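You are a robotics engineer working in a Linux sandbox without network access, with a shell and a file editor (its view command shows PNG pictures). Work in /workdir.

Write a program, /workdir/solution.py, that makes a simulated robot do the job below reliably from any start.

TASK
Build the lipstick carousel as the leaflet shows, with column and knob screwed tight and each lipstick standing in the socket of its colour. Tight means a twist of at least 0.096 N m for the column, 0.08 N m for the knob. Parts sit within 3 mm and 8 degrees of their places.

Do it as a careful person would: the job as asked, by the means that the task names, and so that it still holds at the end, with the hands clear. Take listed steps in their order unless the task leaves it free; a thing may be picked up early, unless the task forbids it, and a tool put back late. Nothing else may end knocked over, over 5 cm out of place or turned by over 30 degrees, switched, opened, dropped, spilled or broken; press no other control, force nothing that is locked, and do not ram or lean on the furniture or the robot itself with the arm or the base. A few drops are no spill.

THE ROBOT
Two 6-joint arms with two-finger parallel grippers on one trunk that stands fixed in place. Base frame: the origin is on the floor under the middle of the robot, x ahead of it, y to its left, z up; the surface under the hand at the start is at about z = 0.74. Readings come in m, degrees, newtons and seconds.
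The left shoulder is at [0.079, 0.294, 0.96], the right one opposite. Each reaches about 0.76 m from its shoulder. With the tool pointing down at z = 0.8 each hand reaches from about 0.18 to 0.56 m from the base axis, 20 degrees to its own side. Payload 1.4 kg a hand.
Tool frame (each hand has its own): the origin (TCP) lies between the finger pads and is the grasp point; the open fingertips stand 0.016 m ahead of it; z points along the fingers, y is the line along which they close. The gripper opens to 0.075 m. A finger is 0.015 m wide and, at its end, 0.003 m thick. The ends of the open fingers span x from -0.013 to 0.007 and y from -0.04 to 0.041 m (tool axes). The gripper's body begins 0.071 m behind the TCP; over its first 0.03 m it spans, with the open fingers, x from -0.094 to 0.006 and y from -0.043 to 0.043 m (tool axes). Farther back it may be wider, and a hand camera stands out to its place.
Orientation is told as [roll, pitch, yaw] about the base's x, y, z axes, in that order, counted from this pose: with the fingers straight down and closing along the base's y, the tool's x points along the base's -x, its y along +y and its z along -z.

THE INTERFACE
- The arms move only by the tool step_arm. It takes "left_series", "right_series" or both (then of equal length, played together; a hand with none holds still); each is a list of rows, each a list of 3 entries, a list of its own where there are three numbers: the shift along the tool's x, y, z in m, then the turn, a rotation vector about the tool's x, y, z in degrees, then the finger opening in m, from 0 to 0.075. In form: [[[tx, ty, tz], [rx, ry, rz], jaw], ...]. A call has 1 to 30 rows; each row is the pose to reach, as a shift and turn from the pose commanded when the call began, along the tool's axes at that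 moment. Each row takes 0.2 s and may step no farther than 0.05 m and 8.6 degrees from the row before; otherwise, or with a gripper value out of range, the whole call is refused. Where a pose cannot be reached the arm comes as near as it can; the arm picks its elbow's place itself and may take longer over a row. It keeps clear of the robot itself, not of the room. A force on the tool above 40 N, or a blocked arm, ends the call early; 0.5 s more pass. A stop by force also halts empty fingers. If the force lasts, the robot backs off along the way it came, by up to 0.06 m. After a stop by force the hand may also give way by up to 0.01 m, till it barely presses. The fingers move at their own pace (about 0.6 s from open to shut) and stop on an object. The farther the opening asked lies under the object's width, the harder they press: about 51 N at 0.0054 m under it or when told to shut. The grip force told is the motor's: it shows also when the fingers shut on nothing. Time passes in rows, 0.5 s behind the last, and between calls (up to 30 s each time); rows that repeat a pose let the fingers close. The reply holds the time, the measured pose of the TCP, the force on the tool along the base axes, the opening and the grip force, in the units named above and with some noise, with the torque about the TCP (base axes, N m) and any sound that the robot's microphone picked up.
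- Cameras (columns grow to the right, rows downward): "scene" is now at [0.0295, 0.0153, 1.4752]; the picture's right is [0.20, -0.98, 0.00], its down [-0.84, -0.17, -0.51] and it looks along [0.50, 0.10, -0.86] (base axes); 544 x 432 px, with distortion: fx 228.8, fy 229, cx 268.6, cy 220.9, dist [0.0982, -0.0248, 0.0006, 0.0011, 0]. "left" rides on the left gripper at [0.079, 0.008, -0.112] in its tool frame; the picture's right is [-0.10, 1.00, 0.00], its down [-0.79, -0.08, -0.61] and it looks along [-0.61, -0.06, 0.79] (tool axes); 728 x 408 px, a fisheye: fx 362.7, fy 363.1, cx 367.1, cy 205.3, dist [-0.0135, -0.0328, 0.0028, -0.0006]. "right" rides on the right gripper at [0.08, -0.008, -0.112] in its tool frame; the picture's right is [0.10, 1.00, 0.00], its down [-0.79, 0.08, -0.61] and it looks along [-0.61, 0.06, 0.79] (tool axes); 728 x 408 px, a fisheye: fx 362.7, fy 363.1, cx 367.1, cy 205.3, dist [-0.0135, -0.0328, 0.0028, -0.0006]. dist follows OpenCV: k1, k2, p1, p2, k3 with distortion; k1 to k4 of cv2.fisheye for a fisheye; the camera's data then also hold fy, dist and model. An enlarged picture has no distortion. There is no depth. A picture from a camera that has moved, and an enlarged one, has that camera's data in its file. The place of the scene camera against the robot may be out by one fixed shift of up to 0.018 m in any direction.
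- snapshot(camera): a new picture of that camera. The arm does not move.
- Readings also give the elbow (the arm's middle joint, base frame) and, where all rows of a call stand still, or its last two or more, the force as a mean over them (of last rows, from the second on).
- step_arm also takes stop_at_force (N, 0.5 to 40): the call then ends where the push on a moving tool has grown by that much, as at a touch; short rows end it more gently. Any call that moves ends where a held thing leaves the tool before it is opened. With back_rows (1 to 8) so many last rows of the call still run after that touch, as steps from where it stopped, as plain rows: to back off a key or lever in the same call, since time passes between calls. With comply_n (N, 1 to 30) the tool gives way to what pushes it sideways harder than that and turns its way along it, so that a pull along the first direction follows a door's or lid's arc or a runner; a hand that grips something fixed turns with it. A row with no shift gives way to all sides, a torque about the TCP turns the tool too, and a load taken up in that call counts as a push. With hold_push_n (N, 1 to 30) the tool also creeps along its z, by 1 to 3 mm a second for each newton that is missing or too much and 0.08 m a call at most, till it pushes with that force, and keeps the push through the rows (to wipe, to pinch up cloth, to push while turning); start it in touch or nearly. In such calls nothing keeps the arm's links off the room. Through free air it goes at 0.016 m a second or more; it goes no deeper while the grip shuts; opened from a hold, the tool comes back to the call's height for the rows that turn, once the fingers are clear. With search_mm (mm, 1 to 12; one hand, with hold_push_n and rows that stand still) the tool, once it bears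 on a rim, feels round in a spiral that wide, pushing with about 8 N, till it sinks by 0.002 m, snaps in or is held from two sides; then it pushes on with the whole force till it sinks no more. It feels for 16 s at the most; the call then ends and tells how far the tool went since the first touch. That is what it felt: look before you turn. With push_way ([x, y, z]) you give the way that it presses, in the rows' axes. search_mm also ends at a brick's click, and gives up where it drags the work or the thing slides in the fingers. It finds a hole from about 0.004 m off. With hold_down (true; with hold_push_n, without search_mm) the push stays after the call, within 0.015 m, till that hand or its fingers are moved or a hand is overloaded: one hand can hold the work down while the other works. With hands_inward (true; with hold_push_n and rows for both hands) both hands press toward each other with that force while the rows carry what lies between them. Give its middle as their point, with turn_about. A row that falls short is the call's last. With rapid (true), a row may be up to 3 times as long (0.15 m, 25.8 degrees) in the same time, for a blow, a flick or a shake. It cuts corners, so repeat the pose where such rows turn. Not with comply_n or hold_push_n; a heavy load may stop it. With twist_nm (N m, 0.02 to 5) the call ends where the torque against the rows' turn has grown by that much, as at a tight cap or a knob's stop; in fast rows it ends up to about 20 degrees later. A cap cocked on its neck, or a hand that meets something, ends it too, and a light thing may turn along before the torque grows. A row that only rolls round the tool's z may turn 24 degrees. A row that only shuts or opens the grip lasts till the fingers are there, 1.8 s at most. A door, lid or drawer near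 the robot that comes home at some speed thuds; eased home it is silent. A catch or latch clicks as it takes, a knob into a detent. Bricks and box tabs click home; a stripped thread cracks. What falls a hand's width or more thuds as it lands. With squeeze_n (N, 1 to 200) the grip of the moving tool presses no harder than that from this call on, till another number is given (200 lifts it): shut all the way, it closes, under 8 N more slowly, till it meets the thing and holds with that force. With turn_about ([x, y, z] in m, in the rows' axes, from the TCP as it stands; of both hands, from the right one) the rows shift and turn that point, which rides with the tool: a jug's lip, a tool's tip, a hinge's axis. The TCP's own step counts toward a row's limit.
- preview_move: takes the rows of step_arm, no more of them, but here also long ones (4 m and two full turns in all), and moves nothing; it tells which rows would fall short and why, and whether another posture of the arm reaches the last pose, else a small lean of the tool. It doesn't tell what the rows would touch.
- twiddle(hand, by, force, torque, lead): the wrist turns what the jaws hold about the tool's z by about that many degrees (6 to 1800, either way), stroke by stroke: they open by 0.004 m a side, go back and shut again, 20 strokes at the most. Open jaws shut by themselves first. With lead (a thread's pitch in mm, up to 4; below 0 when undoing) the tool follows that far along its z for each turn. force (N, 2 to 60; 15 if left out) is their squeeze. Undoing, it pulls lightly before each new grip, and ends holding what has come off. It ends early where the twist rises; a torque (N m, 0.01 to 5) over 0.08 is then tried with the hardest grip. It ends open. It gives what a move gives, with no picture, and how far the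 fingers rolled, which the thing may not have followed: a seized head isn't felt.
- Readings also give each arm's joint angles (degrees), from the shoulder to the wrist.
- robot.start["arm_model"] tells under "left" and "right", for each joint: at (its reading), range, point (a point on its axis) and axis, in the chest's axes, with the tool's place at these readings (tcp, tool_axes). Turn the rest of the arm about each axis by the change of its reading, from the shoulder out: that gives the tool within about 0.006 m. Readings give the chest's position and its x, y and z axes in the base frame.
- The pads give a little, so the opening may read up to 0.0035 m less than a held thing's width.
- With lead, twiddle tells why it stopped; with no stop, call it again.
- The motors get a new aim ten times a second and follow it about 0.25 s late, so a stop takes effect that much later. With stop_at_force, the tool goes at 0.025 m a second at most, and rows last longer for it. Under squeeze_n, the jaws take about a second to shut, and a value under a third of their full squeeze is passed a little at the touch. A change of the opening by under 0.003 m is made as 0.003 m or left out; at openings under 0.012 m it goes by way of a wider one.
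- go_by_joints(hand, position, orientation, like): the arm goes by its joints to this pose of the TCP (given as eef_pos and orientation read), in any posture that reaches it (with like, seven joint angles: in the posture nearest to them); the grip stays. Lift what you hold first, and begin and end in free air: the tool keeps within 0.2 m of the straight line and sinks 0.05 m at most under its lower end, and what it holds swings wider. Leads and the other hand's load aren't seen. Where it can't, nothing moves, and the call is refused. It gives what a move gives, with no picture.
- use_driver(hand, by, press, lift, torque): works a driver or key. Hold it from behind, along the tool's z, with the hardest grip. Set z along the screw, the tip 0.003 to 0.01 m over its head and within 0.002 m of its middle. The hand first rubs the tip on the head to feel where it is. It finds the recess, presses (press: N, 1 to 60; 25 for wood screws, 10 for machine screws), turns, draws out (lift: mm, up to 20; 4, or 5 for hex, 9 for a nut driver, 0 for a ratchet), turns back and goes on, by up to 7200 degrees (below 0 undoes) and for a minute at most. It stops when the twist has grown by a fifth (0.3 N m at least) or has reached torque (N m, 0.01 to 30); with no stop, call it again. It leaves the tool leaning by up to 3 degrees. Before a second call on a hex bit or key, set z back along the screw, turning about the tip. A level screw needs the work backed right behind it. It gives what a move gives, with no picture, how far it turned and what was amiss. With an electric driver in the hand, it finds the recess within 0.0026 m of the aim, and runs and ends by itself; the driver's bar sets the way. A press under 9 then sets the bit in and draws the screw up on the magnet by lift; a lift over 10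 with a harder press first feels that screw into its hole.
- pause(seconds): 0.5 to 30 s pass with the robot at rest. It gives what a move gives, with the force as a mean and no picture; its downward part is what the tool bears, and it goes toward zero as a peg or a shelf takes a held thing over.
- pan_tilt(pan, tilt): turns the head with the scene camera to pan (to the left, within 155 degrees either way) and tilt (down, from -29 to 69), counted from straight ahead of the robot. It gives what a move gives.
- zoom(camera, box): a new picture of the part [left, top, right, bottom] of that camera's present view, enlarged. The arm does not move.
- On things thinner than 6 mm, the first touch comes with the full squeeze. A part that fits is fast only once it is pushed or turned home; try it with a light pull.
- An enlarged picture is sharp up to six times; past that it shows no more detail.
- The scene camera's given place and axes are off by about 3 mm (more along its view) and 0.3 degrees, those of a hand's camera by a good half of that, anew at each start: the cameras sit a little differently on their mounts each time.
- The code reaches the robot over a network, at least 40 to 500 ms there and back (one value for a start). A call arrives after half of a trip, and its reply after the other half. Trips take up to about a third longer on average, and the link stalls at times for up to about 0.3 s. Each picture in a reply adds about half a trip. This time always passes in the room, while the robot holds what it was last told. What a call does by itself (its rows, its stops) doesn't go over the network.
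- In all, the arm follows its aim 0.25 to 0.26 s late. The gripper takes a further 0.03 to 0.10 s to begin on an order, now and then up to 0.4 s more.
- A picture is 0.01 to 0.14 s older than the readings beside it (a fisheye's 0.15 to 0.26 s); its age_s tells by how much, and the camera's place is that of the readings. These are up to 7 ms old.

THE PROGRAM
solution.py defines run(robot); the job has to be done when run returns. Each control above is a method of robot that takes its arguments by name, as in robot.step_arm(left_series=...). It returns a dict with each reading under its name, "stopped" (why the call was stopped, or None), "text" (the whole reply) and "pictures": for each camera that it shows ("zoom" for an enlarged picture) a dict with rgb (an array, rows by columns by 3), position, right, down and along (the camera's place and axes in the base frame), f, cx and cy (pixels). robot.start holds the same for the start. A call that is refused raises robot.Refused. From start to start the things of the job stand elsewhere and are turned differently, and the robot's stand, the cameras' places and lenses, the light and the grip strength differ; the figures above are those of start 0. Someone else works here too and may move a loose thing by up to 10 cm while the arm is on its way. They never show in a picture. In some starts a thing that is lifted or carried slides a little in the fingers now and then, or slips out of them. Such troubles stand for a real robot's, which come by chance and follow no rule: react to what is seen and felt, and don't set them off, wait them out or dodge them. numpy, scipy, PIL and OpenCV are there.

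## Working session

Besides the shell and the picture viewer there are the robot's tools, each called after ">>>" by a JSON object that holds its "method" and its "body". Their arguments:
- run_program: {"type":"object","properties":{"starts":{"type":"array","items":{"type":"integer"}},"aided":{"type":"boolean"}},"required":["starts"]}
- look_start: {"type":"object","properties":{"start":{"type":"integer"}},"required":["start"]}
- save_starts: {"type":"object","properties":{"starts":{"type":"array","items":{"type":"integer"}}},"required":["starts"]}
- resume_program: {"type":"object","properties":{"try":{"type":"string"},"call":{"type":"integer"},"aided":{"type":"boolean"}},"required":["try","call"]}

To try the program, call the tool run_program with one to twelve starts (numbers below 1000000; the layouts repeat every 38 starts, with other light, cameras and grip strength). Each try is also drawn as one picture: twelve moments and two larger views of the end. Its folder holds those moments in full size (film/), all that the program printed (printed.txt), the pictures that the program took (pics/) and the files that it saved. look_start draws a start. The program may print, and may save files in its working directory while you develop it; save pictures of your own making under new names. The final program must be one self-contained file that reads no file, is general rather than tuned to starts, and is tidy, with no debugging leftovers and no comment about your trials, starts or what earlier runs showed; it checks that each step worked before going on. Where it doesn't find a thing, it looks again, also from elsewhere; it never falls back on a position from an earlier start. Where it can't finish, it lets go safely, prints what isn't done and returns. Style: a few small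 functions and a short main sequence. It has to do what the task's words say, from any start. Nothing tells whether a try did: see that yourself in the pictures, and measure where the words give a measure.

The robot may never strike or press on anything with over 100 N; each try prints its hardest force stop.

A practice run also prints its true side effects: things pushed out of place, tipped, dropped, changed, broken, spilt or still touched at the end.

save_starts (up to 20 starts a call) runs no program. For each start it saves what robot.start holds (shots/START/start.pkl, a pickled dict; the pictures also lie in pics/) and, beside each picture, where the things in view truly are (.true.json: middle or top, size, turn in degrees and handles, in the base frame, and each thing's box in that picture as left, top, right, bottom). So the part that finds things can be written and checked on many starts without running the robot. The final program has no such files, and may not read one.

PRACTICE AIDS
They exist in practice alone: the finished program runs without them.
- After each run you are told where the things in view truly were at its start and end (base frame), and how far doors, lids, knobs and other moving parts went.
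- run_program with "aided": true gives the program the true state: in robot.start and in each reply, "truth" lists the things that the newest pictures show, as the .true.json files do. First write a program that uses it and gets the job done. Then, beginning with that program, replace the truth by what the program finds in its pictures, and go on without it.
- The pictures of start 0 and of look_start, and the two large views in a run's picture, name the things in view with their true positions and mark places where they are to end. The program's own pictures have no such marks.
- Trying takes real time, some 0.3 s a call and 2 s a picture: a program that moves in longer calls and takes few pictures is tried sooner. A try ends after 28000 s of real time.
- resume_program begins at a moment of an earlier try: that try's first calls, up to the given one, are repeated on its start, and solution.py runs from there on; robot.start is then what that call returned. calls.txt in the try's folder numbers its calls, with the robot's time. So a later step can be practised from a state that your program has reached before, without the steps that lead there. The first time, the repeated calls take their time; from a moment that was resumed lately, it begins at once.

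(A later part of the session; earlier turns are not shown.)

```bash
cd /workdir; cat src/68_planning* src/60_bench*
```

```text
# ---------------------------------------------------------------- planning a part's way

class Seat:
    """Where a part may be put: poses told from the part that bears it, and how deep it goes in."""

    def __init__(self, base, places, depth=0.0):
        self.base, self.depth, self.rise = base, depth, max(depth + 18 * MM, 30 * MM)
        self.own_places = places.reshape(-1, 4, 4)

    @property
    def places(self):
        return self.base.pose @ self.own_places

    def nearest(self, T):
        return self.places[norm(gap(self.places, T) * np.repeat([0.03, 1], 3), axis=1).argmin()]

    def has(self, part):
        """Whether a part stands in this seat."""
        tilt, off = norm((part.pose - self.nearest(part.pose))[:3, 2:], axis=0)
        return tilt < 8 * DEG and off < 2.8 * MM


GROUND = Part(None, "built", HERE)
CAROUSEL = (Shape().tube(78, 0, 90).tube(58, 0, 183), HERE)
# On the post, in millimetres: the height at which a part comes to rest, and how far it sinks to it.
ON_POST = {RING: (16, 50), LOWER_TIER: (24, 42), COLUMN: (60, 6), UPPER_TIER: (106, 36), KNOB: (140, 2)}
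TIGHT = {COLUMN: 56 * MM, KNOB: 131 * MM}
PITCH = 1.5 * MM
ROWS_A_TURN = 48
DETOUR = 2.0


def free_slots(bench, divider, base, slots, depth):
    """Those of the slots that no other divider fills, as a seat."""
    others = [thing for thing in bench.things(divider) if thing[0] is DIVIDER.shape]
    free = clearance(carry(base.pose @ slots, 30 * MM * Z), others) > 10 * MM
    return Seat(base, slots[free][:, None] @ turns(360, 180), depth)


def seat_for(bench, part):
    """A part's seat in the carousel. Till the collars are read, a lipstick's is only near its true one."""
    kind = part.kind
    if kind is DIVIDER:
        return free_slots(bench, part, bench.part(LOWER_TIER), turns(360, 90) @ shift(45 * MM, 0, 5 * MM), 10 * MM)
    if kind in bench.sockets:
        return Seat(bench.part(UPPER_TIER), shift(*bench.sockets[kind], 5 * MM) @ turns(360, ROUND), 17 * MM)
    height, depth = ON_POST.get(kind, (111, 17))
    return Seat(bench.part(FOOT), shift(z=height * MM) @ turns(360, ROUND), depth * MM)


def stations(bench, part):
    """Poses in which a part can be set down, on free spots well within reach."""
    kind, things = part.kind, bench.things(part) + [CAROUSEL]
    x, y = grid(np.arange(-0.165, 0.1, 0.015), np.arange(-0.42, 0.43, 0.015)).T
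    spots = np.column_stack([x, y, np.where(beyond_board(x, y) > 0, TABLE, 0)])[np.abs(beyond_board(x, y)) > kind.size]
    disc = np.vstack([(kind.size + 6 * MM) * share * circle(20) for share in (0.3, 0.65, 1)]) + 4 * MM * Z
    spots = spots[clearance(spots[:, None] + disc, things).min(1) > 3.5 * MM]
    room = clearance(spots + 25 * MM * Z, things[2:], kind.size + 60 * MM) + RANDOM.uniform(0, 10 * MM, len(spots))
    awkward = [np.abs(norm((spots - arm.shoulder[:3, 3])[:, :2], axis=1) - 0.34) for arm in bench.arms]
    chosen = list({spot for some in awkward for spot in peaks(spots, room - 0.5 * some, 4, 0.07)})
    rests = np.concatenate([turns(360, 30) @ kind.postures[-1][0], STANDING])
    return (pose(at=spots[chosen])[:, None] @ rests).reshape(-1, 4, 4)


def best(found):
    return max(found, key=lambda move: move.merit, default=None)


def takeable(bench, part):
    """The grips that a hand may get on a part as it lies; where those are few, from a denser set."""
    starts = part.kind.alike(part.pose)
    for dense in ((), (9000,)):
        grips = grips_for(part.kind, *dense)
        merits = np.hstack([Access(arm, grips, starts, bench.things(part), LIFT).merits for arm in bench.arms])
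        grips = grips[merits.max(1) > NO_WAY]
        if len(grips) > 150:
            break
    return grips


def best_move(bench, part, seat, grips):
    """The best way for one of the arms to take a part straight to a seat, or None."""
    ways = grips, part.kind.alike(part.pose), seat.places, bench.things(part), seat.rise
    return best(move for arm in bench.arms for move in moves(arm, *ways))


def best_place(bench, arm, seat, wish=HERE):
    """The place in a seat to which the arm can bring what it holds, if it can the one wished for, or None."""
    grips = np.array([(arm.grip, arm.span, 0)], GRIP)
    access = Access(arm, grips, seat.places, bench.things(), seat.rise)
    loose = [(part.kind.shape, part.pose) for part in bench.parts_that_are("loose")]
    access.merits[0, room_for(arm.part.kind.skin, seat.places, loose) < 0] = NO_WAY
    access.confirm(grips["merit"])
    if access.merits.max(initial=NO_WAY) == NO_WAY:
        return None
    return seat.places[(access.merits[0] + 20 * (seat.places == seat.nearest(wish)).all((1, 2))).argmax()]


def best_detour(bench, part, seat, first_grips):
    """The first move of the best way to a seat by way of stations, with the whole way's merit, or None.

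    Only the stations on the way that promises most are tested in full, till that way holds.
    """
    kind, things, stops = part.kind, bench.things(part), stations(bench, part)
    grips = np.concatenate([RANDOM.permutation(some)[:200] for some in (first_grips, grips_for(kind))])
    ends = [(kind.alike(part.pose), things, LIFT), (seat.places, things, seat.rise)]
    ends += [(kind.alike(T), things + [CAROUSEL], LIFT) for T in stops]
    accesses = [[Access(arm, grips, *end) for arm in bench.arms] for end in ends]
    tested, way = set(), [0, 1]
    while way and set(way) - tested:
        for end in set(way) - tested:
            tested.add(end)
            for access in accesses[end]:
                access.confirm(grips["merit"], 4000)
        merits = np.array([np.hstack([access.merits.max(1) + grips["merit"] / 2 for access in pair])
                           - 0.4 * (end not in tested) for end, pair in enumerate(accesses)])
        cost = DETOUR - (merits[:, None] + merits).max(2)
        cost[0, 1] = cost[1, 0] = np.inf
        way = shortest_way(cost)
    move = way and best_move(bench, part, Seat(GROUND, ends[way[1]][0]), first_grips)
    return move and move._replace(merit=move.merit - cost[way[1:-1], way[2:]].sum())


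def best_handover(bench, divider, seat):
    """The best two moves by which one hand lifts a divider and the other takes it on to a seat, or None."""
    things, found = bench.things(divider), []
    for giver, side in zip(bench.arms, (-1, 1)):
        x, y, yaw, lean = grid([0.32, 0.38], [-0.05, 0.05], [-30, 0, 30], [35, 50]).T
        meetings = bench.base @ shift(x, y, 0.94) @ spin(Z, yaw * DEG) @ spin(X, -side * lean * DEG)
        starts = DIVIDER.alike(divider.pose)
        for first in moves(giver, passing_grips(), starts, np.concatenate(meetings[:, None] @ turns(360, 180)), things, 0)[:4]:
            busy = giver.body(first.goal @ first.grip["tool"], gripper_balls(first.grip["width"]))
            second = moves(bench.other(giver), grips_for(DIVIDER), DIVIDER.alike(first.goal)[:2], seat.places,
                           things + [busy], seat.rise)
            found += [(first, move) for move in second[:1]]
    return max(found, key=lambda pair: pair[0].merit + pair[1].merit, default=None)


def in_the_way(bench, part):
    """Whether the finished carousel would touch a part, or hinder the hands from taking it."""
    kind, things = part.kind, bench.things(part) + [CAROUSEL]
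    room = room_for(kind.skin, part.pose, [CAROUSEL], 0.1)
    if not 8 * MM < room < 0.09:
        return room < 0.09
    for arm in bench.arms:
        access = Access(arm, grips_for(kind), kind.alike(part.pose), things, LIFT)
        access.confirm(access.grips["merit"])
        if (access.merits.max(1) + access.grips["merit"]).max() > -2:
            return False
    return True


def longest_run(good):
    """The indices of the longest unbroken run of good places round a circle."""
    order = np.roll(np.arange(len(good)), -np.argmin(good))
    return max(np.split(order, np.flatnonzero(~good[order])), key=len)[1:]


def best_stroke(bench, part):
    """The arm and the grip that can turn a part farthest clockwise, and the tool's way, told from the part."""
    places = shift(z=TIGHT[part.kind] - part.pose[2, 3]) @ part.pose @ turns(-360, -360 / ROWS_A_TURN)
    grips, options = grips_for(part.kind), []
    grips = grips[(grips["width"] > 22 * MM) & (grips["tool"][:, 2, 2] < -np.cos(35 * DEG))]
    grips = RANDOM.permutation(grips)[:150]
    for arm in bench.arms:
        access = Access(arm, grips, places, bench.things(part), 0)
        access.confirm(grips["merit"], access.merits.size)
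        for grip, merits in zip(grips, access.merits):
            run = longest_run(merits > -2.5)
            if len(run) > 8:
                merit = 3 * np.log(len(run)) + grip["merit"] + merits[run].mean()
                options.append((merit, arm, grip["width"], inv(places[0]) @ places[run] @ grip["tool"]))
    if not options:
        raise Trouble(f"no hand can turn the {part.kind.name}")
    return max(options, key=lambda option: option[0])[1:]
# ---------------------------------------------------------------- the work place

LOW_SPACE = (Shape().box((-235, -560, -200), (300, 560, 95)), HERE)
UNKNOWN_LEAFLET = (Shape().box((0, -400, -300), (300, 400, 0)), shift(0.115) @ SLOPE)


class Bench:
    """The robot at its table, and what it knows of the things there."""

    def __init__(self, robot):
        self.robot, self.arms = robot, [Arm(robot, "left"), Arm(robot, "right")]
        self.leaflet, self.views, self.sockets = UNKNOWN_LEAFLET, [], {}
        self.parts = [Part(kind) for kind in [DIVIDER] * 4 + LIPSTICKS + [LOWER_TIER, UPPER_TIER, COLUMN, KNOB, RING]]
        self.parts.append(Part(FOOT, "built", HERE))
        self.stand_at(HERE)

    def part(self, kind):
        return next(part for part in self.parts if part.kind is kind)

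    def parts_that_are(self, *states):
        return [part for part in self.parts if part.state in states]

    def other(self, arm):
        return self.arms[arm is self.arms[0]]

    def things(self, *but):
        """All that stands still and that an arm has to keep clear of."""
        parts = [(part.kind.shape, part.pose) for part in self.parts_that_are("loose", "built") if part not in but]
        return [(BOARD, HERE), (ROOM, HERE), (STAND, self.base), self.leaflet, *parts]

    def hiders(self, *but):
        """All that may hide something in a view, where the arms are masked."""
        held = [(arm.part.kind.shape, arm.held) for arm in self.arms if arm.part not in (None, *but)]
        return self.things(*but) + held

    def stand_at(self, base):
        self.base = base
        for arm in self.arms:
            arm.shoulder = base @ SHOULDERS[arm.side]
        for arm in self.arms:
            self.other(arm).fellow = arm.body(arm.home, gripper_balls(OPEN))

    def scene_view(self, reply):
        """The scene camera's view in a reply, placed as it is told, with the robot masked out."""
        picture = reply["pictures"]["scene"]
        view = View(picture, self.base @ camera_place(picture), colour_cast(picture))
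        for arm in self.arms:
            view.mask(arm.outlines(), 3)
        view.mask([carry(self.base, grid([-0.08, 0.175], np.linspace(-0.43, 0.43, 5), [0.86]))], 0)
        return view

    def find_own_place(self):
        """Finds the board with the scene camera, then with each hand's camera."""
        board = find_board(self.scene_view(self.robot.start))
        for arm in self.arms:
            arm.follow([arm.q, HOME])
        for pan in (0, 30, -15):
            if board is None:
                self.arms[0].follow([self.arms[0].q, HOME + [pan * DEG, 0, 0, 0, 0, 0]])
                if "head pan, tilt" in self.robot.start:
                    self.robot.pan_tilt(pan=pan, tilt=55)
                board = find_board(self.scene_view(self.robot.snapshot(camera="scene")))
        if board is None:
            raise Trouble("the board is not to be seen")
        self.stand_at(inv(frame(Z, board[:3, 3], board[:3, 0])))
        for arm in self.arms:
            arm.calibration = Calibration(arm.shoulder)
        offsets = []
        for arm in self.arms:
            self.calibrate(arm)
            offsets.append((arm.tool - arm.shoulder @ arm.read)[:3, 3])
        self.stand_at(pose(at=0.8 * np.mean(offsets, 0)) @ self.base)

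    def calibrate(self, arm):
        """Learns where an arm truly is from two looks at the foot that agree."""
        seen = []
        for _ in range(6):
            seen.append(self.look_at([0, -0.04, 0], [arm], 0.33, self.views[-2:]).located)
            if seen[-2:] == [True, True]:
                return
            if seen[-2:] == [True, False]:
                arm.calibration = Calibration(arm.shoulder)
        raise Trouble(f"the {arm.side} camera does not find the board")

    def route(self, arm, tool):
        """A clear way to a pose, high if it can be, or None."""
        other = self.other(arm)
        things = self.things() + [other.body(other.tool, other.balls())]
        for shunned, margin in (([LOW_SPACE], 22 * MM), ([], 22 * MM), ([], 12 * MM), ([], 5 * MM)):
            route = arm.route(tool, things, shunned, margin) if arm.reach(tool[None]) > -1 * DEG else None
            if route is not None:
                return route
        return None

    def go(self, arm, tool):
        route = self.route(arm, tool)
        if route is None:
            raise Trouble(f"there is no clear way for the {arm.side} arm")
        arm.follow(route)

    def park(self, arm):
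        """Brings an empty hand to its place of rest."""
        if not arm.part:
            if np.abs(arm.q - HOME).max() > 8 * DEG:
                self.go(arm, arm.home)
            arm.opening = OPEN

    def travel(self, arm, tool):
        """Like go; for more than a short way the other arm makes room first."""
        if arm.miss(tool) > 20 * MM:
            self.park(self.other(arm))
        self.go(arm, tool)

    def look(self, arm):
        """A view of a hand's camera, placed by the board if that is in it.

        Loose parts that it should show and does not are lost.
        """
        view = arm.picture()
        view.mask(self.other(arm).outlines(), 2)
        view.arm, view.located = arm, arm.locate(view, self.hiders()[2:])
        self.views = self.views[-23:] + [view]
        for part in [] if self.parts_that_are("lost") else self.parts_that_are("loose"):
            if part.alarms < 3 and view.pixel_size(part.middle) < 1.1 * MM and is_gone(part, view, self.hiders(part)):
                part.state, part.alarms = "lost", part.alarms + 1
        return view

    def outlooks(self, arm, target, distance, busy=()):
        """Poses of the tool that point its camera at a place from about this distance and that are
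        clear of busy things too, the ways from the place to the camera, and the merits of the poses."""
        around, steep, farther = grid(np.arange(24) * 15 * DEG, np.arange(10, 66, 9) * DEG, [1, 1.2, 1.45]).T
        tools = pose(at=target) @ spin(Z, around) @ DOWN @ spin(Y, 26 * DEG - steep)
        tools = tools @ pose(at=np.outer(-distance * farther, spin(Y, -26 * DEG)[:3, 2]) - arm.mount[:3, 3])
        good = arm.reach(tools) > 2 * DEG
        good[good] = arm.room(tools[good], [*self.things(), LOW_SPACE, *busy], arm.balls()) > 25 * MM
        tools = tools[good]
        merits = 4 * (1 - farther[good]) - norm((arm.joints(tools) - arm.q) * STRIDES, axis=1)
        return tools, unit(carry(tools, arm.mount[:3, 3]) - target), merits

    def look_at(self, target, arms=None, distance=0.27, earlier=()):
        """Takes a look at a place from a new side, with the one of the arms that suits best."""
        options = []
        for arm in arms or self.arms:
            tools, ways, merits = self.outlooks(arm, target, distance)
            sight = clearance(target + ways[:, None] * np.linspace(0.05, 0.2, 12)[:, None], self.things()).min(1)
            merits += 10 * sight - np.abs(np.arccos(ways[:, 2]) - 28 * DEG)
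            for view in earlier:
                merits -= np.exp(-(norm(ways - unit(view.place[:3, 3] - target), axis=1) / 0.4) ** 2)
            options += [(merit, arm, tool) for merit, tool in zip(merits, tools)]
        if not options:
            raise Trouble("there is no outlook on that place")
        _, arm, tool = max(options, key=lambda option: option[0])
        self.travel(arm, tool)
        return self.look(arm)

    def watch(self, arm, sink):
        """A list with the other arm's view from the side of what an arm holds, if there is one to be had.

        The other arm leaves room for the first to sink so far and to draw back.
        """
        other, low = self.other(arm), shift(z=-sink) @ arm.tool
        busy = [arm.body(tool, arm.balls(), 60 * MM) for tool in (arm.tool, low, low @ BACK)]
        tools, ways, merits = self.outlooks(other, arm.held[:3, 3], 0.28, busy)
        points = carry(arm.held, arm.part.kind.inside[:25])
        hiders = [*self.things(), (Shape().of_balls(gripper_balls(arm.width)), arm.tool)]
        shown = np.array([in_sight(eye, points, hiders).mean() for eye in carry(tools, other.mount[:3, 3])])
        merits += np.log(shown + 0.05) + 2 * np.abs(ways @ arm.tool[:3, 1])
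        for tool in tools[np.argsort(-merits)[:2]]:
            route = self.route(other, tool)
            if route is not None:
                other.follow(route)
                return [self.look(other)]
        return []
```

```bash
cd /workdir; cat src/35_finding* src/25_parts*
```

```text
# ---------------------------------------------------------------- finding the parts

FLIP = spin(X, np.pi)
STANDING = HERE[None]
BOTH_WAYS = np.array([HERE, FLIP])
ROUND = 10


def lying(radius, count=24):
    return shift(z=radius * MM) @ spin(Z, np.arange(count) * 2 * np.pi / count) @ spin(Y, np.pi / 2)


class Kind:
    """A kind of part: its shape and colour, and its postures, the ways it may lie on a flat top.

    A turn by period degrees leaves it the same. twins are turns about its middle that leave its
    outline much the same, and marks are the coloured patches that tell them apart. leans are the
    ways it may tip within the play of a slot, and ends the ways up that it may be used.
    """

    def __init__(self, name, shape, colour, postures, period=ROUND, twins=STANDING, marks=(), leans=STANDING,
                 ends=STANDING):
        self.name, self.shape, self.colour, self.skin, self.period = name, shape, colour, shape.skin(), period
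        self.middle, self.size = shift(z=shape.high[2] / 2), norm(shape.high - shape.low) / 2
        self.postures = [pose(at=carry(lies, self.middle[:3, 3]) * [-1, -1, 0]) @ lies for lies in postures]
        self.twins, self.ends = (self.middle @ some @ inv(self.middle) for some in (twins, ends))
        self.marks, self.leans = marks, leans
        points = RANDOM.uniform(shape.low - 12 * MM, shape.high + 12 * MM, (20000, 3))
        depth = shape.distance(points)
        self.inside = points[depth < 0][:80]
        self.outside = points[(depth > 7 * MM) & (norm(points[:, :2], axis=1) > shape.high[0])][:60]

    def alike(self, T):
        """The poses that cannot be told from this one."""
        if self.period == ROUND:
            T = frame(T[:3, 2], T[:3, 3], Z)
        return np.concatenate(T @ self.ends[:, None] @ turns(360, self.period))

    def doubt(self, T, move, flat=False):
        """The covariance of a pose whose outside may be off by so much."""
        scale = np.array([0.03, 0.03, 1]) if flat else 1
        to_origin = repivot(T[:3, 3] - (T @ self.middle)[:3, 3])
        return to_origin @ spread(scale * move / self.size, move * np.where(flat, [1, 1, 0.08], 1)) @ to_origin.T


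class Part:
    """A part that is "lost", "missing" after a search, "loose", "held" or "built" in.

    It is flat if it lies on a level top, and new if it has only just been found there.
    """

    def __init__(self, kind, state="lost", pose=None):
        self.kind, self.state, self.pose = kind, state, pose
        self.flat, self.new, self.alarms, self.misses = False, False, 0, 0

    @property
    def middle(self):
        return (self.pose @ self.kind.middle)[:3, 3]


class Hull:
    """For each cell of a space over the table, how well the views agree that it has a colour."""

    STEP = 4 * MM

    def __init__(self, views, low, high, things):
        axes = [np.arange(a, b, self.STEP, np.float32) for a, b in zip(low, high)]
        self.low, self.size, self.cells = np.array(low), [len(axis) for axis in axes], grid(*axes)
        self.views, self.count, self.free = [], np.full(len(self.cells), 0.5, np.float32), True
        for view in views:
            near = np.flatnonzero(norm(self.cells - view.place[:3, 3].astype(np.float32), axis=1) < 0.42)
            pixels = view.project(self.cells[near]).astype(np.float32)
            shown = view.shows(self.cells[near], pixels)
            self.views.append((view, near[shown], pixels[shown]))
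            self.count[near[shown]] += 1
        self.seen = self.count.reshape(self.size) > 1
        self.clear(things)

    def clear(self, things):
        """Leaves out the cells that known things fill."""
        self.free &= clearance(self.cells, things, 3 * MM).reshape(self.size) > 2 * MM

    def glow(self, colour):
        glow = np.full(len(self.cells), 0.2, np.float32)
        for view, cells, pixels in self.views:
            glow[cells] += view.pick(view.likeness(colour), pixels)
        return (glow / self.count).reshape(self.size)

    def guesses(self, kind):
        """For each likely place of a kind of part, the poses that best fill the cells of its
        colour there, each with whether it lies flat. Places on the table come first."""
        glow = self.glow(kind.colour)
        unexplained = glow * self.free

        def score(poses):
            inside, outside = (ndimage.map_coordinates(
                cells, np.moveaxis((carry(poses, points) - self.low) / self.STEP, -1, 0), order=1).mean(-1)
                for cells, points in ((unexplained, kind.inside), (glow, kind.outside)))
            return inside - 0.8 * outside

        strength = ndimage.uniform_filter((unexplained * self.seen)[:, :, :12].max(2), 5)[::2, ::2]
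        best = np.argsort(-strength, None)[:min(8000 // sum(map(len, kind.postures)), 9 + (strength > 0.2).sum())]
        x, y = np.array(np.unravel_index(best, strength.shape)) * 2 * self.STEP + self.low[:2, None]
        beyond = beyond_board(x, y)
        spots = np.vstack([shift(x, y, 0)[beyond < 5 * MM], shift(x, y, TABLE)[beyond > 0]])[:, None]
        tries = [spots @ lies for lies in kind.postures]
        scores = [score(some) for some in tries]
        for spot in peaks(spots[:, 0, :3, 3], np.hstack(scores).max(1), 5, 25 * MM):
            near = norm((spots - spots[spot])[:, 0, :3, 3], axis=1) < 20 * MM
            seeds = [some[near].reshape(-1, 4, 4)[marks[near].argmax()] for some, marks in zip(tries, scores)]
            seeds = np.array([climb(score, seed, kind.doubt(seed, 4 * MM, True), 5, 150) for seed in seeds])
            best = seeds[score(seeds).argmax()]
            yield [(seed, True) for seed in seeds] + [(climb(score, best, kind.doubt(best, 7 * MM), count=200), False)]
        strength = ndimage.uniform_filter(unexplained * self.seen, 4).ravel()
        for cell in self.cells[peaks(self.cells, strength, 4, 25 * MM)]:
            seeds = pose(Rotation.random(600, RANDOM).as_rotvec(), RANDOM.normal(cell, kind.size / 4, (600, 3))) @ inv(kind.middle)
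            yield [(climb(score, seed, kind.doubt(seed, 5 * MM), count=200), False) for seed in seeds[np.argsort(-score(seeds))[:3]]]


def best_views(views, kind, T, count=5):
    """The nearest of the views that show most of a part."""
    middle = (T @ kind.middle)[:3, 3]
    shown = [view for view in views if view.shows(carry(T, kind.inside)).mean() > 0.5]
    return sorted(shown, key=lambda view: view.pixel_size(middle))[:count]


def colour_share(kind, T, views, hiders):
    """How well the views have a part's colour where it would be in sight; 1 if hardly any would be."""
    points, matches = carry(T, kind.inside), []
    for view in views:
        shown = points[view.shows(points)]
        shown = shown[in_sight(view.place[:3, 3], shown, hiders)]
        matches += list(view.pick(view.likeness(kind.colour), view.project(shown)))
    return np.mean(matches) if len(matches) > 40 else 1


def is_gone(part, view, hiders):
    """Whether a view that should show a part plainly lacks its edges, or most of them and its colour."""
    kind, T = part.kind, part.pose
    fit = Fit(kind.shape, T, kind.doubt(T, 1.5 * MM, part.flat), [view], hiders, 3 * MM, slop=0.3 * MM)
    if view.located and fit.total > 50 and fit.share < 0.28:
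        return True
    return fit.share < 0.38 and colour_share(kind, T, [view], hiders) < 0.12


def overlaps(kind, T, things):
    return (clearance(carry(T, kind.inside), things) < 0.5 * MM).mean() > 0.35


def fit_part(kind, guesses, views, hiders):
    """The best fit to several views from rough guesses at one place."""
    views, fits = best_views(views, kind, guesses[0][0]), []
    for guess, flat in guesses if views else ():
        for reach in (5 * MM, 3 * MM) if kind.marks else (5 * MM,):
            guess = guess @ best_twin(kind, guess, views)
            fit = Fit(kind.shape, guess, kind.doubt(guess, 4 * MM, flat), views, hiders, reach, slop=0.35 * MM)
            guess = fit.pose
        ways = unit(np.array([view.place[:3, 3] for view in views]) - fit.pose[:3, 3])
        afloat = 0 if flat and fit.share > 0.75 else abs(room_for(kind.skin, fit.pose, hiders))
        fit.flat, fit.colour = flat, colour_share(kind, fit.pose, views, hiders)
        fit.merit += fit.total * (0.06 * flat - max(afloat - 1.5 * MM, 0) / (12 * MM) - max(0.45 - fit.colour, 0))
        well_seen = cdist(ways, ways).max() > 0.4 and (len(views) > 3 or flat and fit.share > 0.7)
        fit.likely = well_seen and fit.share > 0.42 and fit.colour > 0.25 and not overlaps(kind, fit.pose, hiders)
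        fit.sure = fit.likely and afloat < 2.5 * MM and fit.colour > 0.38 and fit.share > 0.55
        fits.append(fit)
    return max(fits, key=lambda fit: fit.merit, default=None)


def find_part(kind, hull, views, hiders):
    """The best fit of a kind of part anywhere in a hull, or None."""
    fits = []
    for guesses in hull.guesses(kind):
        fits += filter(None, [fit_part(kind, guesses, views, hiders)])
        if fits and fits[-1].sure and fits[-1].share > 0.75:
            break
    return max(fits, key=lambda fit: fit.merit, default=None)


def slop_for(views):
    """By how much a shape's edges may miss those in so many views, which do not quite agree."""
    return (0.2 if len(views) == 1 else 0.33) * MM


def best_twin(kind, T, views):
    """The turn of a pose about its middle by which the views show its marks best."""
    return kind.twins[np.argmax(sum(agreement(view, kind.marks, T @ kind.twins) for view in views))]


def track(kind, guess, near, far, views, hiders, enough=0.65, gain=0.15):
    """The fit within a near doubt of a guess or, if its share is not enough, a clearly better one from farther off."""
    slop = slop_for(views)
    fit = Fit(kind.shape, guess, near, views, hiders, 4 * MM, slop=slop)
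    for doubt, count, enough, gain in ((far, 1500, enough, gain), (30 * far, 9000, 0.55 * enough, 0.15)):
        if fit.share > enough or fit.total < 15:
            break
        poses = nudge(guess, RANDOM.multivariate_normal(np.zeros(6), doubt, count, method="cholesky"))
        scores = sum(contrast(view, *fit.edges_in(view, hiders)[::2], poses) for view in views)
        least = max(fit.share + gain, 0.5)
        for start in poses[peaks(carry(poses, kind.middle[:3, 3]), scores, 12, 2.5 * MM)]:
            twin = HERE if kind.period == ROUND else best_twin(kind, start, views)
            other = Fit(kind.shape, guess @ twin, near + doubt, views, hiders, 4 * MM, start @ twin, slop)
            if other.share > least and other.merit > fit.merit and not overlaps(kind, other.pose, hiders):
                fit = other
    return fit


def find_leaflet(views):
    """The leaflet's pose, or None."""
    white = np.vstack([grid([6, 14], range(-200, 201, 20), [0]), grid(range(20, 290, 20), [-204, 204], [0])]) * MM
    wood = np.vstack([grid([-8, -20], range(-200, 201, 20), [0]), grid(range(0, 130, 10), [-218, 218], [0])]) * MM

    def score(poses):
        return sum(agreement(view, [(white, "white", 0.01), (wood, "wood", 0.01)], poses) for view in views)

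    x, y, yaw = grid(np.arange(0.11, 0.3, 0.014), np.arange(-0.2, 0.21, 0.04), np.arange(-24, 25, 6) * DEG).T
    guesses = shift(x, y) @ spin(Z, yaw) @ SLOPE
    doubt = spread([0.1 * DEG, 0.3 * DEG, 3 * DEG], [8 * MM, 20 * MM, 0.5 * MM])
    guess = climb(score, guesses[score(guesses).argmax()], doubt, count=150)
    fit = Fit(LEAFLET, guess, doubt, views, reach=10 * MM)
    return fit.pose if fit.share > 0.4 else None


def turns(stop, step):
    return spin(Z, np.arange(0, stop, step) * DEG)


SLOTS = np.vstack([radius * MM * circle(4) for radius in range(24, 68, 4)]) + 13 * MM * Z
COLLARS = (np.pad(SOCKETS, ((0, 0), (0, 1)))[:, None] + 12.2 * circle(16) + 21.5 * Z) * MM
FOOT = Kind("foot", make_foot(), "white", [STANDING])
RING = Kind("bearing ring", make_ring(), "white", [STANDING])
LOWER_TIER = Kind("lower tier", make_lower_tier(), "white", [STANDING], 90, turns(90, 1) @ spin(Z, -45 * DEG), [(SLOTS, "dark", 1)])
UPPER_TIER = Kind("upper tier", make_upper_tier(), "white", [STANDING], 72, turns(72, 1) @ spin(Z, -36 * DEG),
                  [(np.vstack(COLLARS), "vivid", 1)])
DIVIDER = Kind("divider", make_divider(), "rose", [turns(180, 15), lying(1.5, 12) @ spin(Z, np.pi / 2)], 180,
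               leans=shift(z=5 * MM) @ spin(X, np.array([0, -5.7, 5.7]) * DEG) @ shift(z=-5 * MM), ends=BOTH_WAYS)
COLUMN = Kind("column", make_column(), "gold", [STANDING, lying(12.5)])
KNOB = Kind("knob", make_knob(), "gold", [STANDING, shift(z=28 * MM) @ FLIP[None], lying(14, 12)])
LIPSTICKS = [Kind(colour + " lipstick", make_lipstick(colour), colour, [STANDING, lying(10)[:12]], ROUND, BOTH_WAYS,
                  [(10 * MM * circle(16) + 23 * MM * Z, colour, -1)]) for colour in ("red", "orange", "pink", "purple", "brown")]
# ---------------------------------------------------------------- the kit, in millimetres

TABLE = -12 * MM
HOLDERS = [(66, -108), (66, -160), (66, -212), (8, -108), (8, -160)]
PEGS = [(-62, -108), (-62, -190)]
RACK = [(48, 88), (48, 118), (48, 148), (48, 178)]


def make_board():
    """The board with its holders, pegs and rack, and the rim of the foot where that belongs."""
    s = Shape().box((-99.3, -389.3, -12), (99.3, 389.3, 0))
    for sign in (-1, 1):
        for level, way in ((-1, Z), (-9, -Z)):
            s.flank((sign * 98.6, -385, level), (sign * 98.6, 385, level), 1, "board", [sign * X, way])
            s.flank((-95, sign * 388.5, level), (95, sign * 388.5, level), 1, "board", [sign * Y, way])
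    s.rim(59.8, 14, "bright", outline=1).rim(60.1, 13.7, "bright", outline=-1)
    for at in HOLDERS:
        s.tube(14.8, 0, 7.5, 10.8, at).rim(14.8, 7.8, "bright", at).rim(-10.75, 7.9, "bright", at)
    for at in PEGS:
        s.tube(4.5, 0, 8, at=at).rim(4.5, 8.3, "bright", at)
    for x, y in RACK:
        for sign in (-1, 1):
            s.box((x - 20, y + sign * 2, 0), (x + 20, y + sign * 5, 12))
    return s


def beyond_board(x, y):
    return np.maximum(np.abs(x) - 0.1, np.abs(y) - 0.39)


BOARD = make_board()
ROOM = (Shape().box((-235, -600, -200), (600, 600, -12)).box((-900, -800, -200), (800, -585, 900))
        .box((-900, 565, -200), (800, 800, 900)).box((570, -800, -200), (800, 800, 900)))
STAND = (Shape().box((-80, -422, 795), (167, 422, 860)).tube(35, 850, 1600, at=(-35, 0))
         .tube(45, 850, 975, at=(60, 300)).tube(45, 850, 975, at=(60, -300)))


def make_foot():
    s = Shape().tube(59.8, 0, 13.7).tube(5, 12, 66)
    return s.rim(59.8, 14, "bright", outline=1).rim(60.1, 13.7, "bright", outline=-1)


def make_ring():
    return Shape().tube(23.9, 0, 7.7, 5.8).rim(23.9, 7.7, "bright").rim(-5.6, 7.7, "bright")


def make_lower_tier():
    s = Shape().tube(77.5, 0, 5, 5.6).tube(77, 0, 19.6, 74.8).tube(13.8, 0, 29.3, 5.6)
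    s.rim(77.2, 19.9, "bright").rim(-74.3, 19.9, "bright").rim(78.1, 2, "bright", outline=-1)
    s.rim(13.9, 29.4, "bright").rim(-5.4, 29.5, "bright")
    for way in circle(4):
        for side in np.outer((-1, 1), np.cross(Z, way)):
            s.box(16.8 * way + 2 * side, 73.2 * way + 4.8 * side + 14.6 * Z)
            for off, out in ((1.85, -side), (5, side)):
                s.line(22 * way + off * side + 14.9 * Z, 68 * way + off * side + 14.9 * Z, out, "bright")
    return s


SOCKETS = 42 * circle(5)[:, :2]


def make_upper_tier():
    s = Shape().tube(57.8, 0, 4.5, 5.6).tube(12.3, 0, 23.5, 5.6)
    s.rim(58, 4.7, "bright", outline=1).rim(58, 3.5, "bright", outline=-1)
    s.rim(12.4, 23.6, "any").rim(-5.4, 23.6, "bright")
    for at in SOCKETS:
        s.tube(13.4, 0, 21.3, 10.8, at)
        for side, level in ((1, 21.6), (-1, 19.5)):
            s.rim(13.7, level, "vivid", at, side).rim(-10.2, level, "vivid", at, side)
    return s


def make_divider():
    s = Shape().box((-25, -1.5, 0), (25, 1.5, 60))
    for y in (-1.5, 1.5):
        for sign in (-1, 1):
            s.line((-22, y, 30 + sign * 30), (22, y, 30 + sign * 30), sign * Z + Y * y, "any")
            s.line((sign * 25, y, 3), (sign * 25, y, 57), sign * X + Y * y, "any")
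    for x, z in grid([-25, 25], [0, 60]):
        s.line((x, -1, z), (x, 1, z), unit(np.array([x, 0, z - 30])), "rose")
    return s


def make_column():
    s = Shape().bar(12.4, 0, 50, "gold").rim(-5.3, 0, "any")
    return s.tube(5, 0, 86).flank((0, 0, 53), (0, 0, 84), 4.9, "gold").rim(4.8, 85.5, "gold", outline=1)


def make_knob():
    s = Shape().tube(13.3, 11.5, 24.2).tube(6, 0, 27).tube(9.6, 0, 16).dome(13.7, 23.2, 27.4, "gold")
    s.flank((0, 0, 13), (0, 0, 23), 13.6, "gold").flank((0, 0, 1), (0, 0, 7), 9.8, "gold")
    s.rim(13.7, 11.7, "gold", outline=-1).rim(13.8, 24.8, "any", outline=-1)
    return s.rim(10, 0, "any").rim(-5.45, 0, "any")


def make_lipstick(colour):
    s = Shape().tube(9.7, 0, 72).rim(9.8, 0.5, colour, outline=-1).rim(9.3, 71, colour, outline=1)
    s.flank((0, 0, 2), (0, 0, 18), 9.7, colour).flank((0, 0, 29), (0, 0, 70), 9.55, colour)
    return s.band(10, 19.8, 26.5, colour)


def make_leaflet():
    """The sheet, from the middle of its lower edge, with the wedge that it lies on."""
    s = Shape().box((-8, -211, -200), (297, 211, 0)).line((0, -205, 0), (0, 205, 0), -X, "white")
    for sign in (-1, 1):
        s.line((5, sign * 210, 0), (290, sign * 210, 0), sign * Y, "white")
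    return s


LEAFLET = make_leaflet()
SLOPE = shift(z=-6 * MM) @ spin(Y, -60 * DEG)
```

```bash
cd /workdir; cat src/50_arm* src/55_grips*
```

```text
# ---------------------------------------------------------------- moving an arm

HOME = np.array([0, -25, 22, -17, 0, 0]) * DEG
STRIDES = np.array([0.4, 0.4, 0.35, 0.25, 0.2, 0.12])
MOST_LAG = np.r_[[1.2 * DEG] * 3, [14 * MM] * 3]


def camera_place(picture):
    place = pose(at=picture["position"])
    place[:3, :3] = Rotation.from_matrix(np.column_stack([picture[key] for key in ("right", "down", "along")])).as_matrix()
    return place


class Arm:
    """One arm with its gripper and camera. Poses given to it are true ones, in the board's frame."""

    def __init__(self, robot, side):
        self.robot, self.side, self.read = robot, side, None
        self.calibration, self.shoulder = Calibration(SHOULDERS[side]), SHOULDERS[side]
        self.take_in(robot.start)
        self.aim, self.lag, self.opening = self.read, np.zeros(6), OPEN
        self.part, self.grip, self.span, self.fellow = None, None, OPEN, None
        picture = robot.start["pictures"][side]
        self.mount = true_mount([picture], inv(SHOULDERS[side] @ self.read) @ camera_place(picture))
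        self.cast = colour_cast(picture)

    def take_in(self, reply, way=()):
        """Keeps the readings of a reply. way holds the poses that the motors were led through."""
        read = pose(at=reply[self.side + "_eef_pos"])
        read[:3, :3] = Rotation.from_euler("xyz", reply[self.side + "_orientation"], degrees=True).as_matrix()
        read = inv(SHOULDERS[self.side]) @ read @ DOWN
        q = joints_for(read)
        if self.read is not None:
            passed = [p for p in map(joints_for, way) if abs(p[0] - q[0]) > 0.3 * DEG]
            self.calibration.moved([self.q, *passed, q])
        self.read, self.q = read, q
        self.width, self.twist = reply[self.side + "_gripper_width"], reply[self.side + "_torque"][2]

    @property
    def tool(self):
        return self.calibration.tool(self.q)

    @property
    def held(self):
        """The pose of the part in the fingers."""
        return self.tool @ inv(self.grip)

    @property
    def home(self):
        return self.shoulder @ link_frames(HOME)[-1]

    def joints(self, tools):
        return joints_for(inv(self.shoulder) @ tools)

    def drive(self, tools, rest=1, touch=False):
        """Leads the tool through poses, one in each row.

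        It aims off by as much as the motors lagged behind after the last move without touch.
        """
        aims = nudge(self.calibration.reading_for(np.array([*tools, *[tools[-1]] * rest])), self.lag)
        while len(aims):
            aims = np.concatenate([between(a, b, 45 * MM, 8 * DEG) for a, b in zip([self.aim, *aims], aims)])
            batch = np.array_split(aims, -(-len(aims) // 30))[0]
            self.play(batch)
            aims = aims[len(batch):]
        if not touch:
            self.lag = np.clip(gap(self.read, self.aim), -MOST_LAG, MOST_LAG)
            self.aim = nudge(self.read, self.lag)

    def play(self, aims):
        """One call with a row for each aim. Where the arm falls short, its aim is where it got to."""
        rows = [[twist[3:].tolist(), (twist[:3] / DEG).tolist(), float(self.opening)]
                for twist in gap(HERE, inv(self.aim) @ aims)]
        reply = self.robot.step_arm(**{self.side + "_series": rows})
        self.take_in(reply, () if reply["stopped"] else nudge(aims, -self.lag))
        if reply["stopped"]:
            self.aim = self.read
            raise Trouble(f"the {self.side} arm was {reply['stopped']}")
        self.aim = nudge(self.read, self.lag) if "out of reach" in reply["text"] else aims[-1]
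        if self.part and not self.holds():
            raise Trouble(f"the {self.part.kind.name} has left the fingers")

    def move(self, tool, step=15 * MM, touch=False):
        """Moves the tool along a straight line."""
        self.drive(between(self.tool, tool, step), touch=touch)

    def miss(self, tool):
        """How far the tool is from a pose, turns counted at a finger's length."""
        off = gap(self.tool, tool)
        return max(norm(off[3:]), 0.06 * norm(off[:3]))

    def settle(self, tool, within, step=8 * MM):
        """Moves the tool through free air, again if need be, till it is at this pose."""
        for _ in range(3):
            if self.miss(tool) > within:
                self.move(tool, step)
        if self.miss(tool) > within + 3 * MM:
            raise Trouble(f"the {self.side} hand does not get to its place")

    def jaws(self, opening, rest=2, **options):
        self.opening = float(np.clip(opening, 0, OPEN))
        rows = [[[0, 0, 0], [0, 0, 0], self.opening]] * (1 + rest)
        self.take_in(self.robot.step_arm(**{self.side + "_series": rows}, **options))

    def holds(self):
        """Whether the fingers are shut on something."""
        return self.opening == 0 and self.width > 0.9 * MM

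    def balls(self):
        """The gripper as it is now with what it holds, in the tool's frame."""
        balls = gripper_balls(max(self.width, self.opening))
        if self.part:
            skin = self.part.kind.skin.copy()
            skin[:, :3] = carry(inv(self.grip), skin[:, :3])
            balls = np.vstack([balls, skin])
        return balls

    def all_balls(self, tool, hand):
        """The balls of the links and of a hand, in the board's frame, with the tool at a pose."""
        centres = np.vstack([carry(self.shoulder, arm_centres(self.joints(tool))), carry(tool, hand[:, :3])])
        return np.column_stack([centres, np.r_[ARM_BALLS[:, 4] * MM, hand[:, 3]]])

    def body(self, tool, hand, links=20 * MM):
        """The whole arm as a thing, with the margin that the robot keeps between its arms."""
        balls = self.all_balls(tool, hand)
        balls[:, 3] += np.where(np.arange(len(balls)) < len(ARM_BALLS), links, 20 * MM)
        return Shape().of_balls(balls), HERE

    def outlines(self):
        """Sets of points whose convex hulls cover the arm as it stands."""
        balls, ways = self.all_balls(self.tool, gripper_balls(self.width)), unit(grid(*[[-1, 0, 1]] * 3))
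        return ([carry(self.tool, points) for points in gripper_outlines(self.width)]
                + [ball[:3] + 1.15 * ball[3] * ways for ball in balls if ball[3] > 16 * MM])

    def room(self, tools, things, balls, most=30 * MM):
        """How far arm and balls stay clear of things, and of the other arm's place of rest, at each pose."""
        things = [*things, self.fellow]
        centres, radii = carry(self.shoulder, arm_centres(self.joints(tools))), ARM_BALLS[:, 4] * MM
        links = (clearance(centres, things, most + radii) - radii).min(-1)
        camera = carry(tools, self.mount[:3, 3] - 10 * MM * Z)[..., None, :]
        itself = (norm(centres[..., :7, :] - camera, axis=-1) - radii[:7]).min(-1) - 28 * MM
        return np.minimum(np.minimum(links, itself), room_for(balls, tools, things, most))

    def reach(self, tools):
        """How far the joints, true and as read, are from their limits with the tool at each pose."""
        room = joint_room(self.joints(tools))
        near = room > 0
        if near.any():
            readings = self.calibration.reading_for(tools[near], 2)
            room[near] = np.minimum(room[near], joint_room(joints_for(readings)) + 4 * DEG)
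        return room

    def route(self, tool, things, shunned, margin):
        """Joint angles between which the arm can go straight to a pose, or None.

        It keeps a margin to things, and out of the shunned ones but for a steep way in or out.
        """
        tools, balls = np.array([self.tool, tool]), self.balls()
        ends, outward = self.joints(tools), np.array([[0.03], [0.07], [0.12]])
        exits = self.joints(np.concatenate([*(shift(z=outward) @ tools), *(tools @ shift(z=-outward))]))

        def room(q):
            return np.array([self.room(self.shoulder @ link_frames(q)[-1], some, balls) for some in (things, shunned)])

        def free(q):
            away = np.maximum(cdist(q * STRIDES, ends * STRIDES) - 0.02, 0)
            need = room_at_ends[:, None] - 1.5 * MM + np.multiply.outer([4 * margin, 0.3], away)
            return (room(q) >= np.minimum(need.min(2), [[margin], [0]])).all(0)

        room_at_ends = room(ends)
        for scatter in (0.04, 0.08, 0.15, 0.25):
            mixed = ends[0] + np.outer(RANDOM.uniform(0, 1, 70), ends[1] - ends[0])
            mixed[:20] = np.repeat(ends, 10, 0)
            lifted = nudge(link_frames(mixed)[-1], RANDOM.normal(0, scatter / 2, (70, 6)) * [4, 4, 4, 0.6, 0.6, 1])
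            nodes = np.clip(np.vstack([exits, joints_for(shift(z=scatter) @ lifted)]), LIMITS[:, 0], LIMITS[:, 1])
            nodes = np.vstack([ends, nodes[free(nodes)]])
            cost, known = cdist(nodes * STRIDES, nodes * STRIDES) + 0.02, set()
            for _ in range(60):
                path = shortest_way(cost)
                if not path:
                    break
                for a, b in set(zip(path, path[1:])) - known:
                    if not free(np.linspace(nodes[a], nodes[b], int(2 + cost[a, b] / 0.01))).all():
                        cost[a, b] = cost[b, a] = np.inf
                        break
                    known.add((a, b))
                else:
                    return nodes[path]
        return None

    def follow(self, route):
        """Goes from one set of joint angles to the next, slowing down at each."""
        way = []
        for a, b in zip(route, route[1:]):
            count = int(2 + max(norm((b - a) * STRIDES) / 0.03, np.abs(b - a).max() / (5.5 * DEG)))
            share = np.arange(1, count + 1) / count
            way += list(a + np.outer(share - np.sin(2 * np.pi * share) / 12, b - a))
        self.drive(self.shoulder @ link_frames(np.array(way))[-1], rest=2)

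    def picture(self):
        """A view from the hand's camera once the arm has come to rest, placed as the motors tell."""
        for _ in range(8):
            before = self.tool
            self.take_in(self.robot.pause(seconds=0.5))
            if self.miss(before) < 0.5 * MM:
                break
        picture = self.robot.snapshot(camera=self.side)["pictures"][self.side]
        return hand_view(picture, self.tool, self.mount, self.width, self.cast)

    def locate(self, view, hiders):
        """Learns from the board in a view of its own camera where the tool truly is."""
        to_camera = repivot((view.place - self.tool)[:3, 3])
        info = locate_camera(view, 1.5 * to_camera @ self.calibration.tool_doubt(self.q) @ to_camera.T, hiders)
        if info is not None:
            self.calibration.learn(self.q, view.place @ inv(self.mount), 4 * to_camera.T @ info @ to_camera)
        view.place = self.tool @ self.mount
        return info is not None
# ---------------------------------------------------------------- choosing grips

SPARE = 12 * MM
BACK = shift(z=-50 * MM)
LIFT = 35 * MM
NO_WAY = -np.inf
# Where a part may be pinched, in millimetres and degrees: the width there, from and to which
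# height, from and to which turn round its axis, how far beside the axis and at how much tilt.
HOLDS = {
    "ring": [(48, 0, 8, 0, 0, 0, 50)],
    "lower": [(28, 15, 29.5, 0, 90, 0, 50)],
    "divider": [(3, 25, 60, 0, 0, 14, 70), (50, 8, 60, 90, 90, 0, 110), (3, 8, 28, 0, 0, 18, 130)],
    "column": [(25, 8, 50, 0, 0, 0, 130), (10, 52, 85, 0, 0, 0, 130)],
    "upper": [(25, 6, 23.5, 0, 72, 0, 50)],
    "knob": [(27, 11.5, 24.3, 0, 0, 0, 180), (19.6, 0, 8, 0, 0, 0, 180)],
    "lipstick": [(19.4, 27, 72, 0, 0, 0, 130), (19.8, 0, 20, 0, 0, 0, 180)],
}
GRIP = np.dtype([("tool", float, (4, 4)), ("width", float), ("merit", float)])


def liking(value, least, ample, weight=1):
    """0 where a value is ample, falling as it gets less, and NO_WAY below the least."""
    return np.where(value < least, NO_WAY, weight * np.log(np.clip(value, least, ample) / ample))


def pad_contact(tools, low, high):
    """The length of the z axis between two heights that lies well within the pads."""
    x, _, z = np.moveaxis(carry(inv(tools), np.outer(np.linspace(low, high, 80), Z)), -1, 0) / MM
    slant = np.interp(-z, -FINGER[:, 0], FINGER[:, 1])
    return ((z < 15.5) & (z > -12) & (x < 4.5) & (x > slant + 1.5)).mean(-1) * (high - low)


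@functools.cache
def grips_for(kind, count=1500):
    """Many ways to pinch a part: poses of the tool in the part's frame, with their merits."""
    found, draw = [], functools.partial(RANDOM.uniform, size=count)
    for width, low, high, first, last, aside, tilt in next(HOLDS[word] for word in kind.name.split() if word in HOLDS):
        tools = (spin(Z, draw(first, last) * DEG) @ shift(z=draw(low, high) * MM) @ DOWN
                 @ spin(Y, draw(-tilt, tilt) * DEG) @ shift(draw(-1.5, 2.5) * MM, 0, draw(-13, -3) * MM))
        contact = pad_contact(tools, low * MM, high * MM)
        tools = shift(draw(-aside, aside) * MM) @ tools
        itself, width = [(kind.shape, HERE)], width * MM
        shut = room_for(gripper_balls(width + 2 * MM), tools, itself, 3 * MM)
        opened = np.minimum(*(room_for(gripper_balls(width + SPARE), tools @ shift(z=-back * MM), itself, 5 * MM)
                              for back in (0, 15)))
        grips = np.zeros(count, GRIP)
        grips["tool"], grips["width"] = tools, width
        sight = np.hypot(*unit(carry(tools, [0.08, 0, -0.112]) - tools[:, :3, 3])[:, :2].T)
        grips["merit"] = (liking(sight + 0.15, 0, 0.55, 0.5) + liking(contact, 3.5 * MM, min(high - low - 2, 16) * MM, 2)
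                          + liking(opened, 1.5 * MM, 4.5 * MM) - 0.7 * len(found))
        found.append(grips[(grips["merit"] > NO_WAY) & (shut > 0.4 * MM)])
    return np.concatenate(found)


def passing_grips():
    """Ways to pinch a divider that leave its top to the other hand; for one that lies flat, with the very tips."""
    height, tilt = grid([11, 16, 21], range(-120, -59, 10)).T
    tips = np.zeros(len(tilt), GRIP)
    tips["tool"] = spin(Z, 90 * DEG) @ shift(z=height * MM) @ DOWN @ spin(Y, tilt * DEG) @ shift(z=-16.5 * MM)
    tips["width"], tips["merit"] = 50 * MM, -3 - np.abs(tilt + 90) / 15
    grips = grips_for(DIVIDER)
    return np.concatenate([tips, grips[(grips["tool"][:, 2, 3] < 25 * MM) & (grips["tool"][:, 2, 2] > -0.5)]])


class Access:
    """How well an arm can have each grip on a part at each of some places: merits[grip, place].

    The open hand has to come and go along its fingers, and the shut one by the rise from above.
    At first only the reach and the hand's corners are tested.
    """

    def __init__(self, arm, grips, places, things, rise):
        self.arm, self.grips, self.places, self.things, self.rise = arm, grips, places, things, rise
        tools = places @ grips["tool"][:, None]
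        slant = np.arccos(np.clip(-tools[..., 2, 2], -1, 1))
        self.merits = np.where(slant < 100 * DEG, -0.5 * slant ** 2, NO_WAY)
        left = self.merits > NO_WAY
        for way in self.ways(tools[left])[::2]:
            self.merits[left] += liking(joint_room(arm.joints(way)), 1.5 * DEG, 12 * DEG, 0.4)
        for width in set(grips["width"]):
            left = (self.merits > NO_WAY) & (grips["width"] == width)[:, None]
            self.merits[left] += liking(room_for(gripper_corners(width + SPARE), tools[left], things, 3 * MM), 0.4 * MM, 3 * MM, 0.5)

    def ways(self, tools):
        return np.stack([tools, tools @ shift(z=-22 * MM), tools @ BACK,
                         shift(z=self.rise / 2) @ tools, shift(z=self.rise) @ tools])

    def confirm(self, bonus, batch=500):
        """Tests in full the pairs that promise most, given a bonus for each grip; drops the rest."""
        promise = self.merits + bonus[:, None] + RANDOM.uniform(0, 1, self.merits.shape)
        order = np.argsort(-promise, None)[:min((promise > NO_WAY).sum(), 8 * batch)]
        confirmed = np.full(self.merits.shape, NO_WAY)
        for start in range(0, len(order), batch):
            grip, place = np.unravel_index(order[start:start + batch], promise.shape)
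            for width in set(self.grips["width"][grip]):
                g, p = (index[self.grips["width"][grip] == width] for index in (grip, place))
                confirmed[g, p] = self.merits[g, p] + self.test(self.places[p] @ self.grips["tool"][g], width)
            if (confirmed > NO_WAY).sum() > batch / 3:
                break
        self.merits = confirmed

    def test(self, tools, width):
        balls, ways = gripper_balls(width + SPARE), self.ways(tools)
        merits, left = np.full(len(tools), NO_WAY), np.arange(len(tools))
        fingers, body = 9.0, 9.0
        for way in ways:
            fingers = np.minimum(fingers, room_for(balls[balls[:, 2] > -25 * MM], way[left], self.things, 4 * MM))
            body = np.minimum(body, self.arm.room(way[left], self.things, balls[balls[:, 2] <= -25 * MM], 15 * MM))
            good = (fingers > 0.4 * MM) & (body > 3 * MM)
            left, fingers, body = left[good], fingers[good], body[good]
        merits[left] = (liking(fingers, 0.4 * MM, 4 * MM, 0.5) + liking(body, 3 * MM, 15 * MM)
                        + liking(self.arm.reach(ways[::2, left]).min(0), 1 * DEG, 14 * DEG, 0.6))
        return merits


Move = collections.namedtuple("Move", "merit arm grip start goal")


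def moves(arm, grips, starts, goals, things, rise):
    """The best way for an arm to bring a part to each goal that it can, best first.

    starts are the poses that all stand for the part as it lies.
    """
    take = Access(arm, grips, starts, things, LIFT)
    keep = take.merits.max(1) > NO_WAY
    if not keep.any():
        return []
    take.grips, take.merits = grips[keep], take.merits[keep]
    put = Access(arm, take.grips, goals, things, rise)
    take.confirm(take.grips["merit"] + put.merits.max(1))
    put.confirm(take.grips["merit"] + take.merits.max(1))
    merits = put.merits + (take.grips["merit"] + take.merits.max(1))[:, None]
    found = [Move(merits[grip, goal], arm, take.grips[grip], take.places[take.merits[grip].argmax()], goals[goal])
             for goal, grip in enumerate(merits.argmax(0)) if merits[grip, goal] > NO_WAY]
    return sorted(found, key=lambda move: -move.merit)
```

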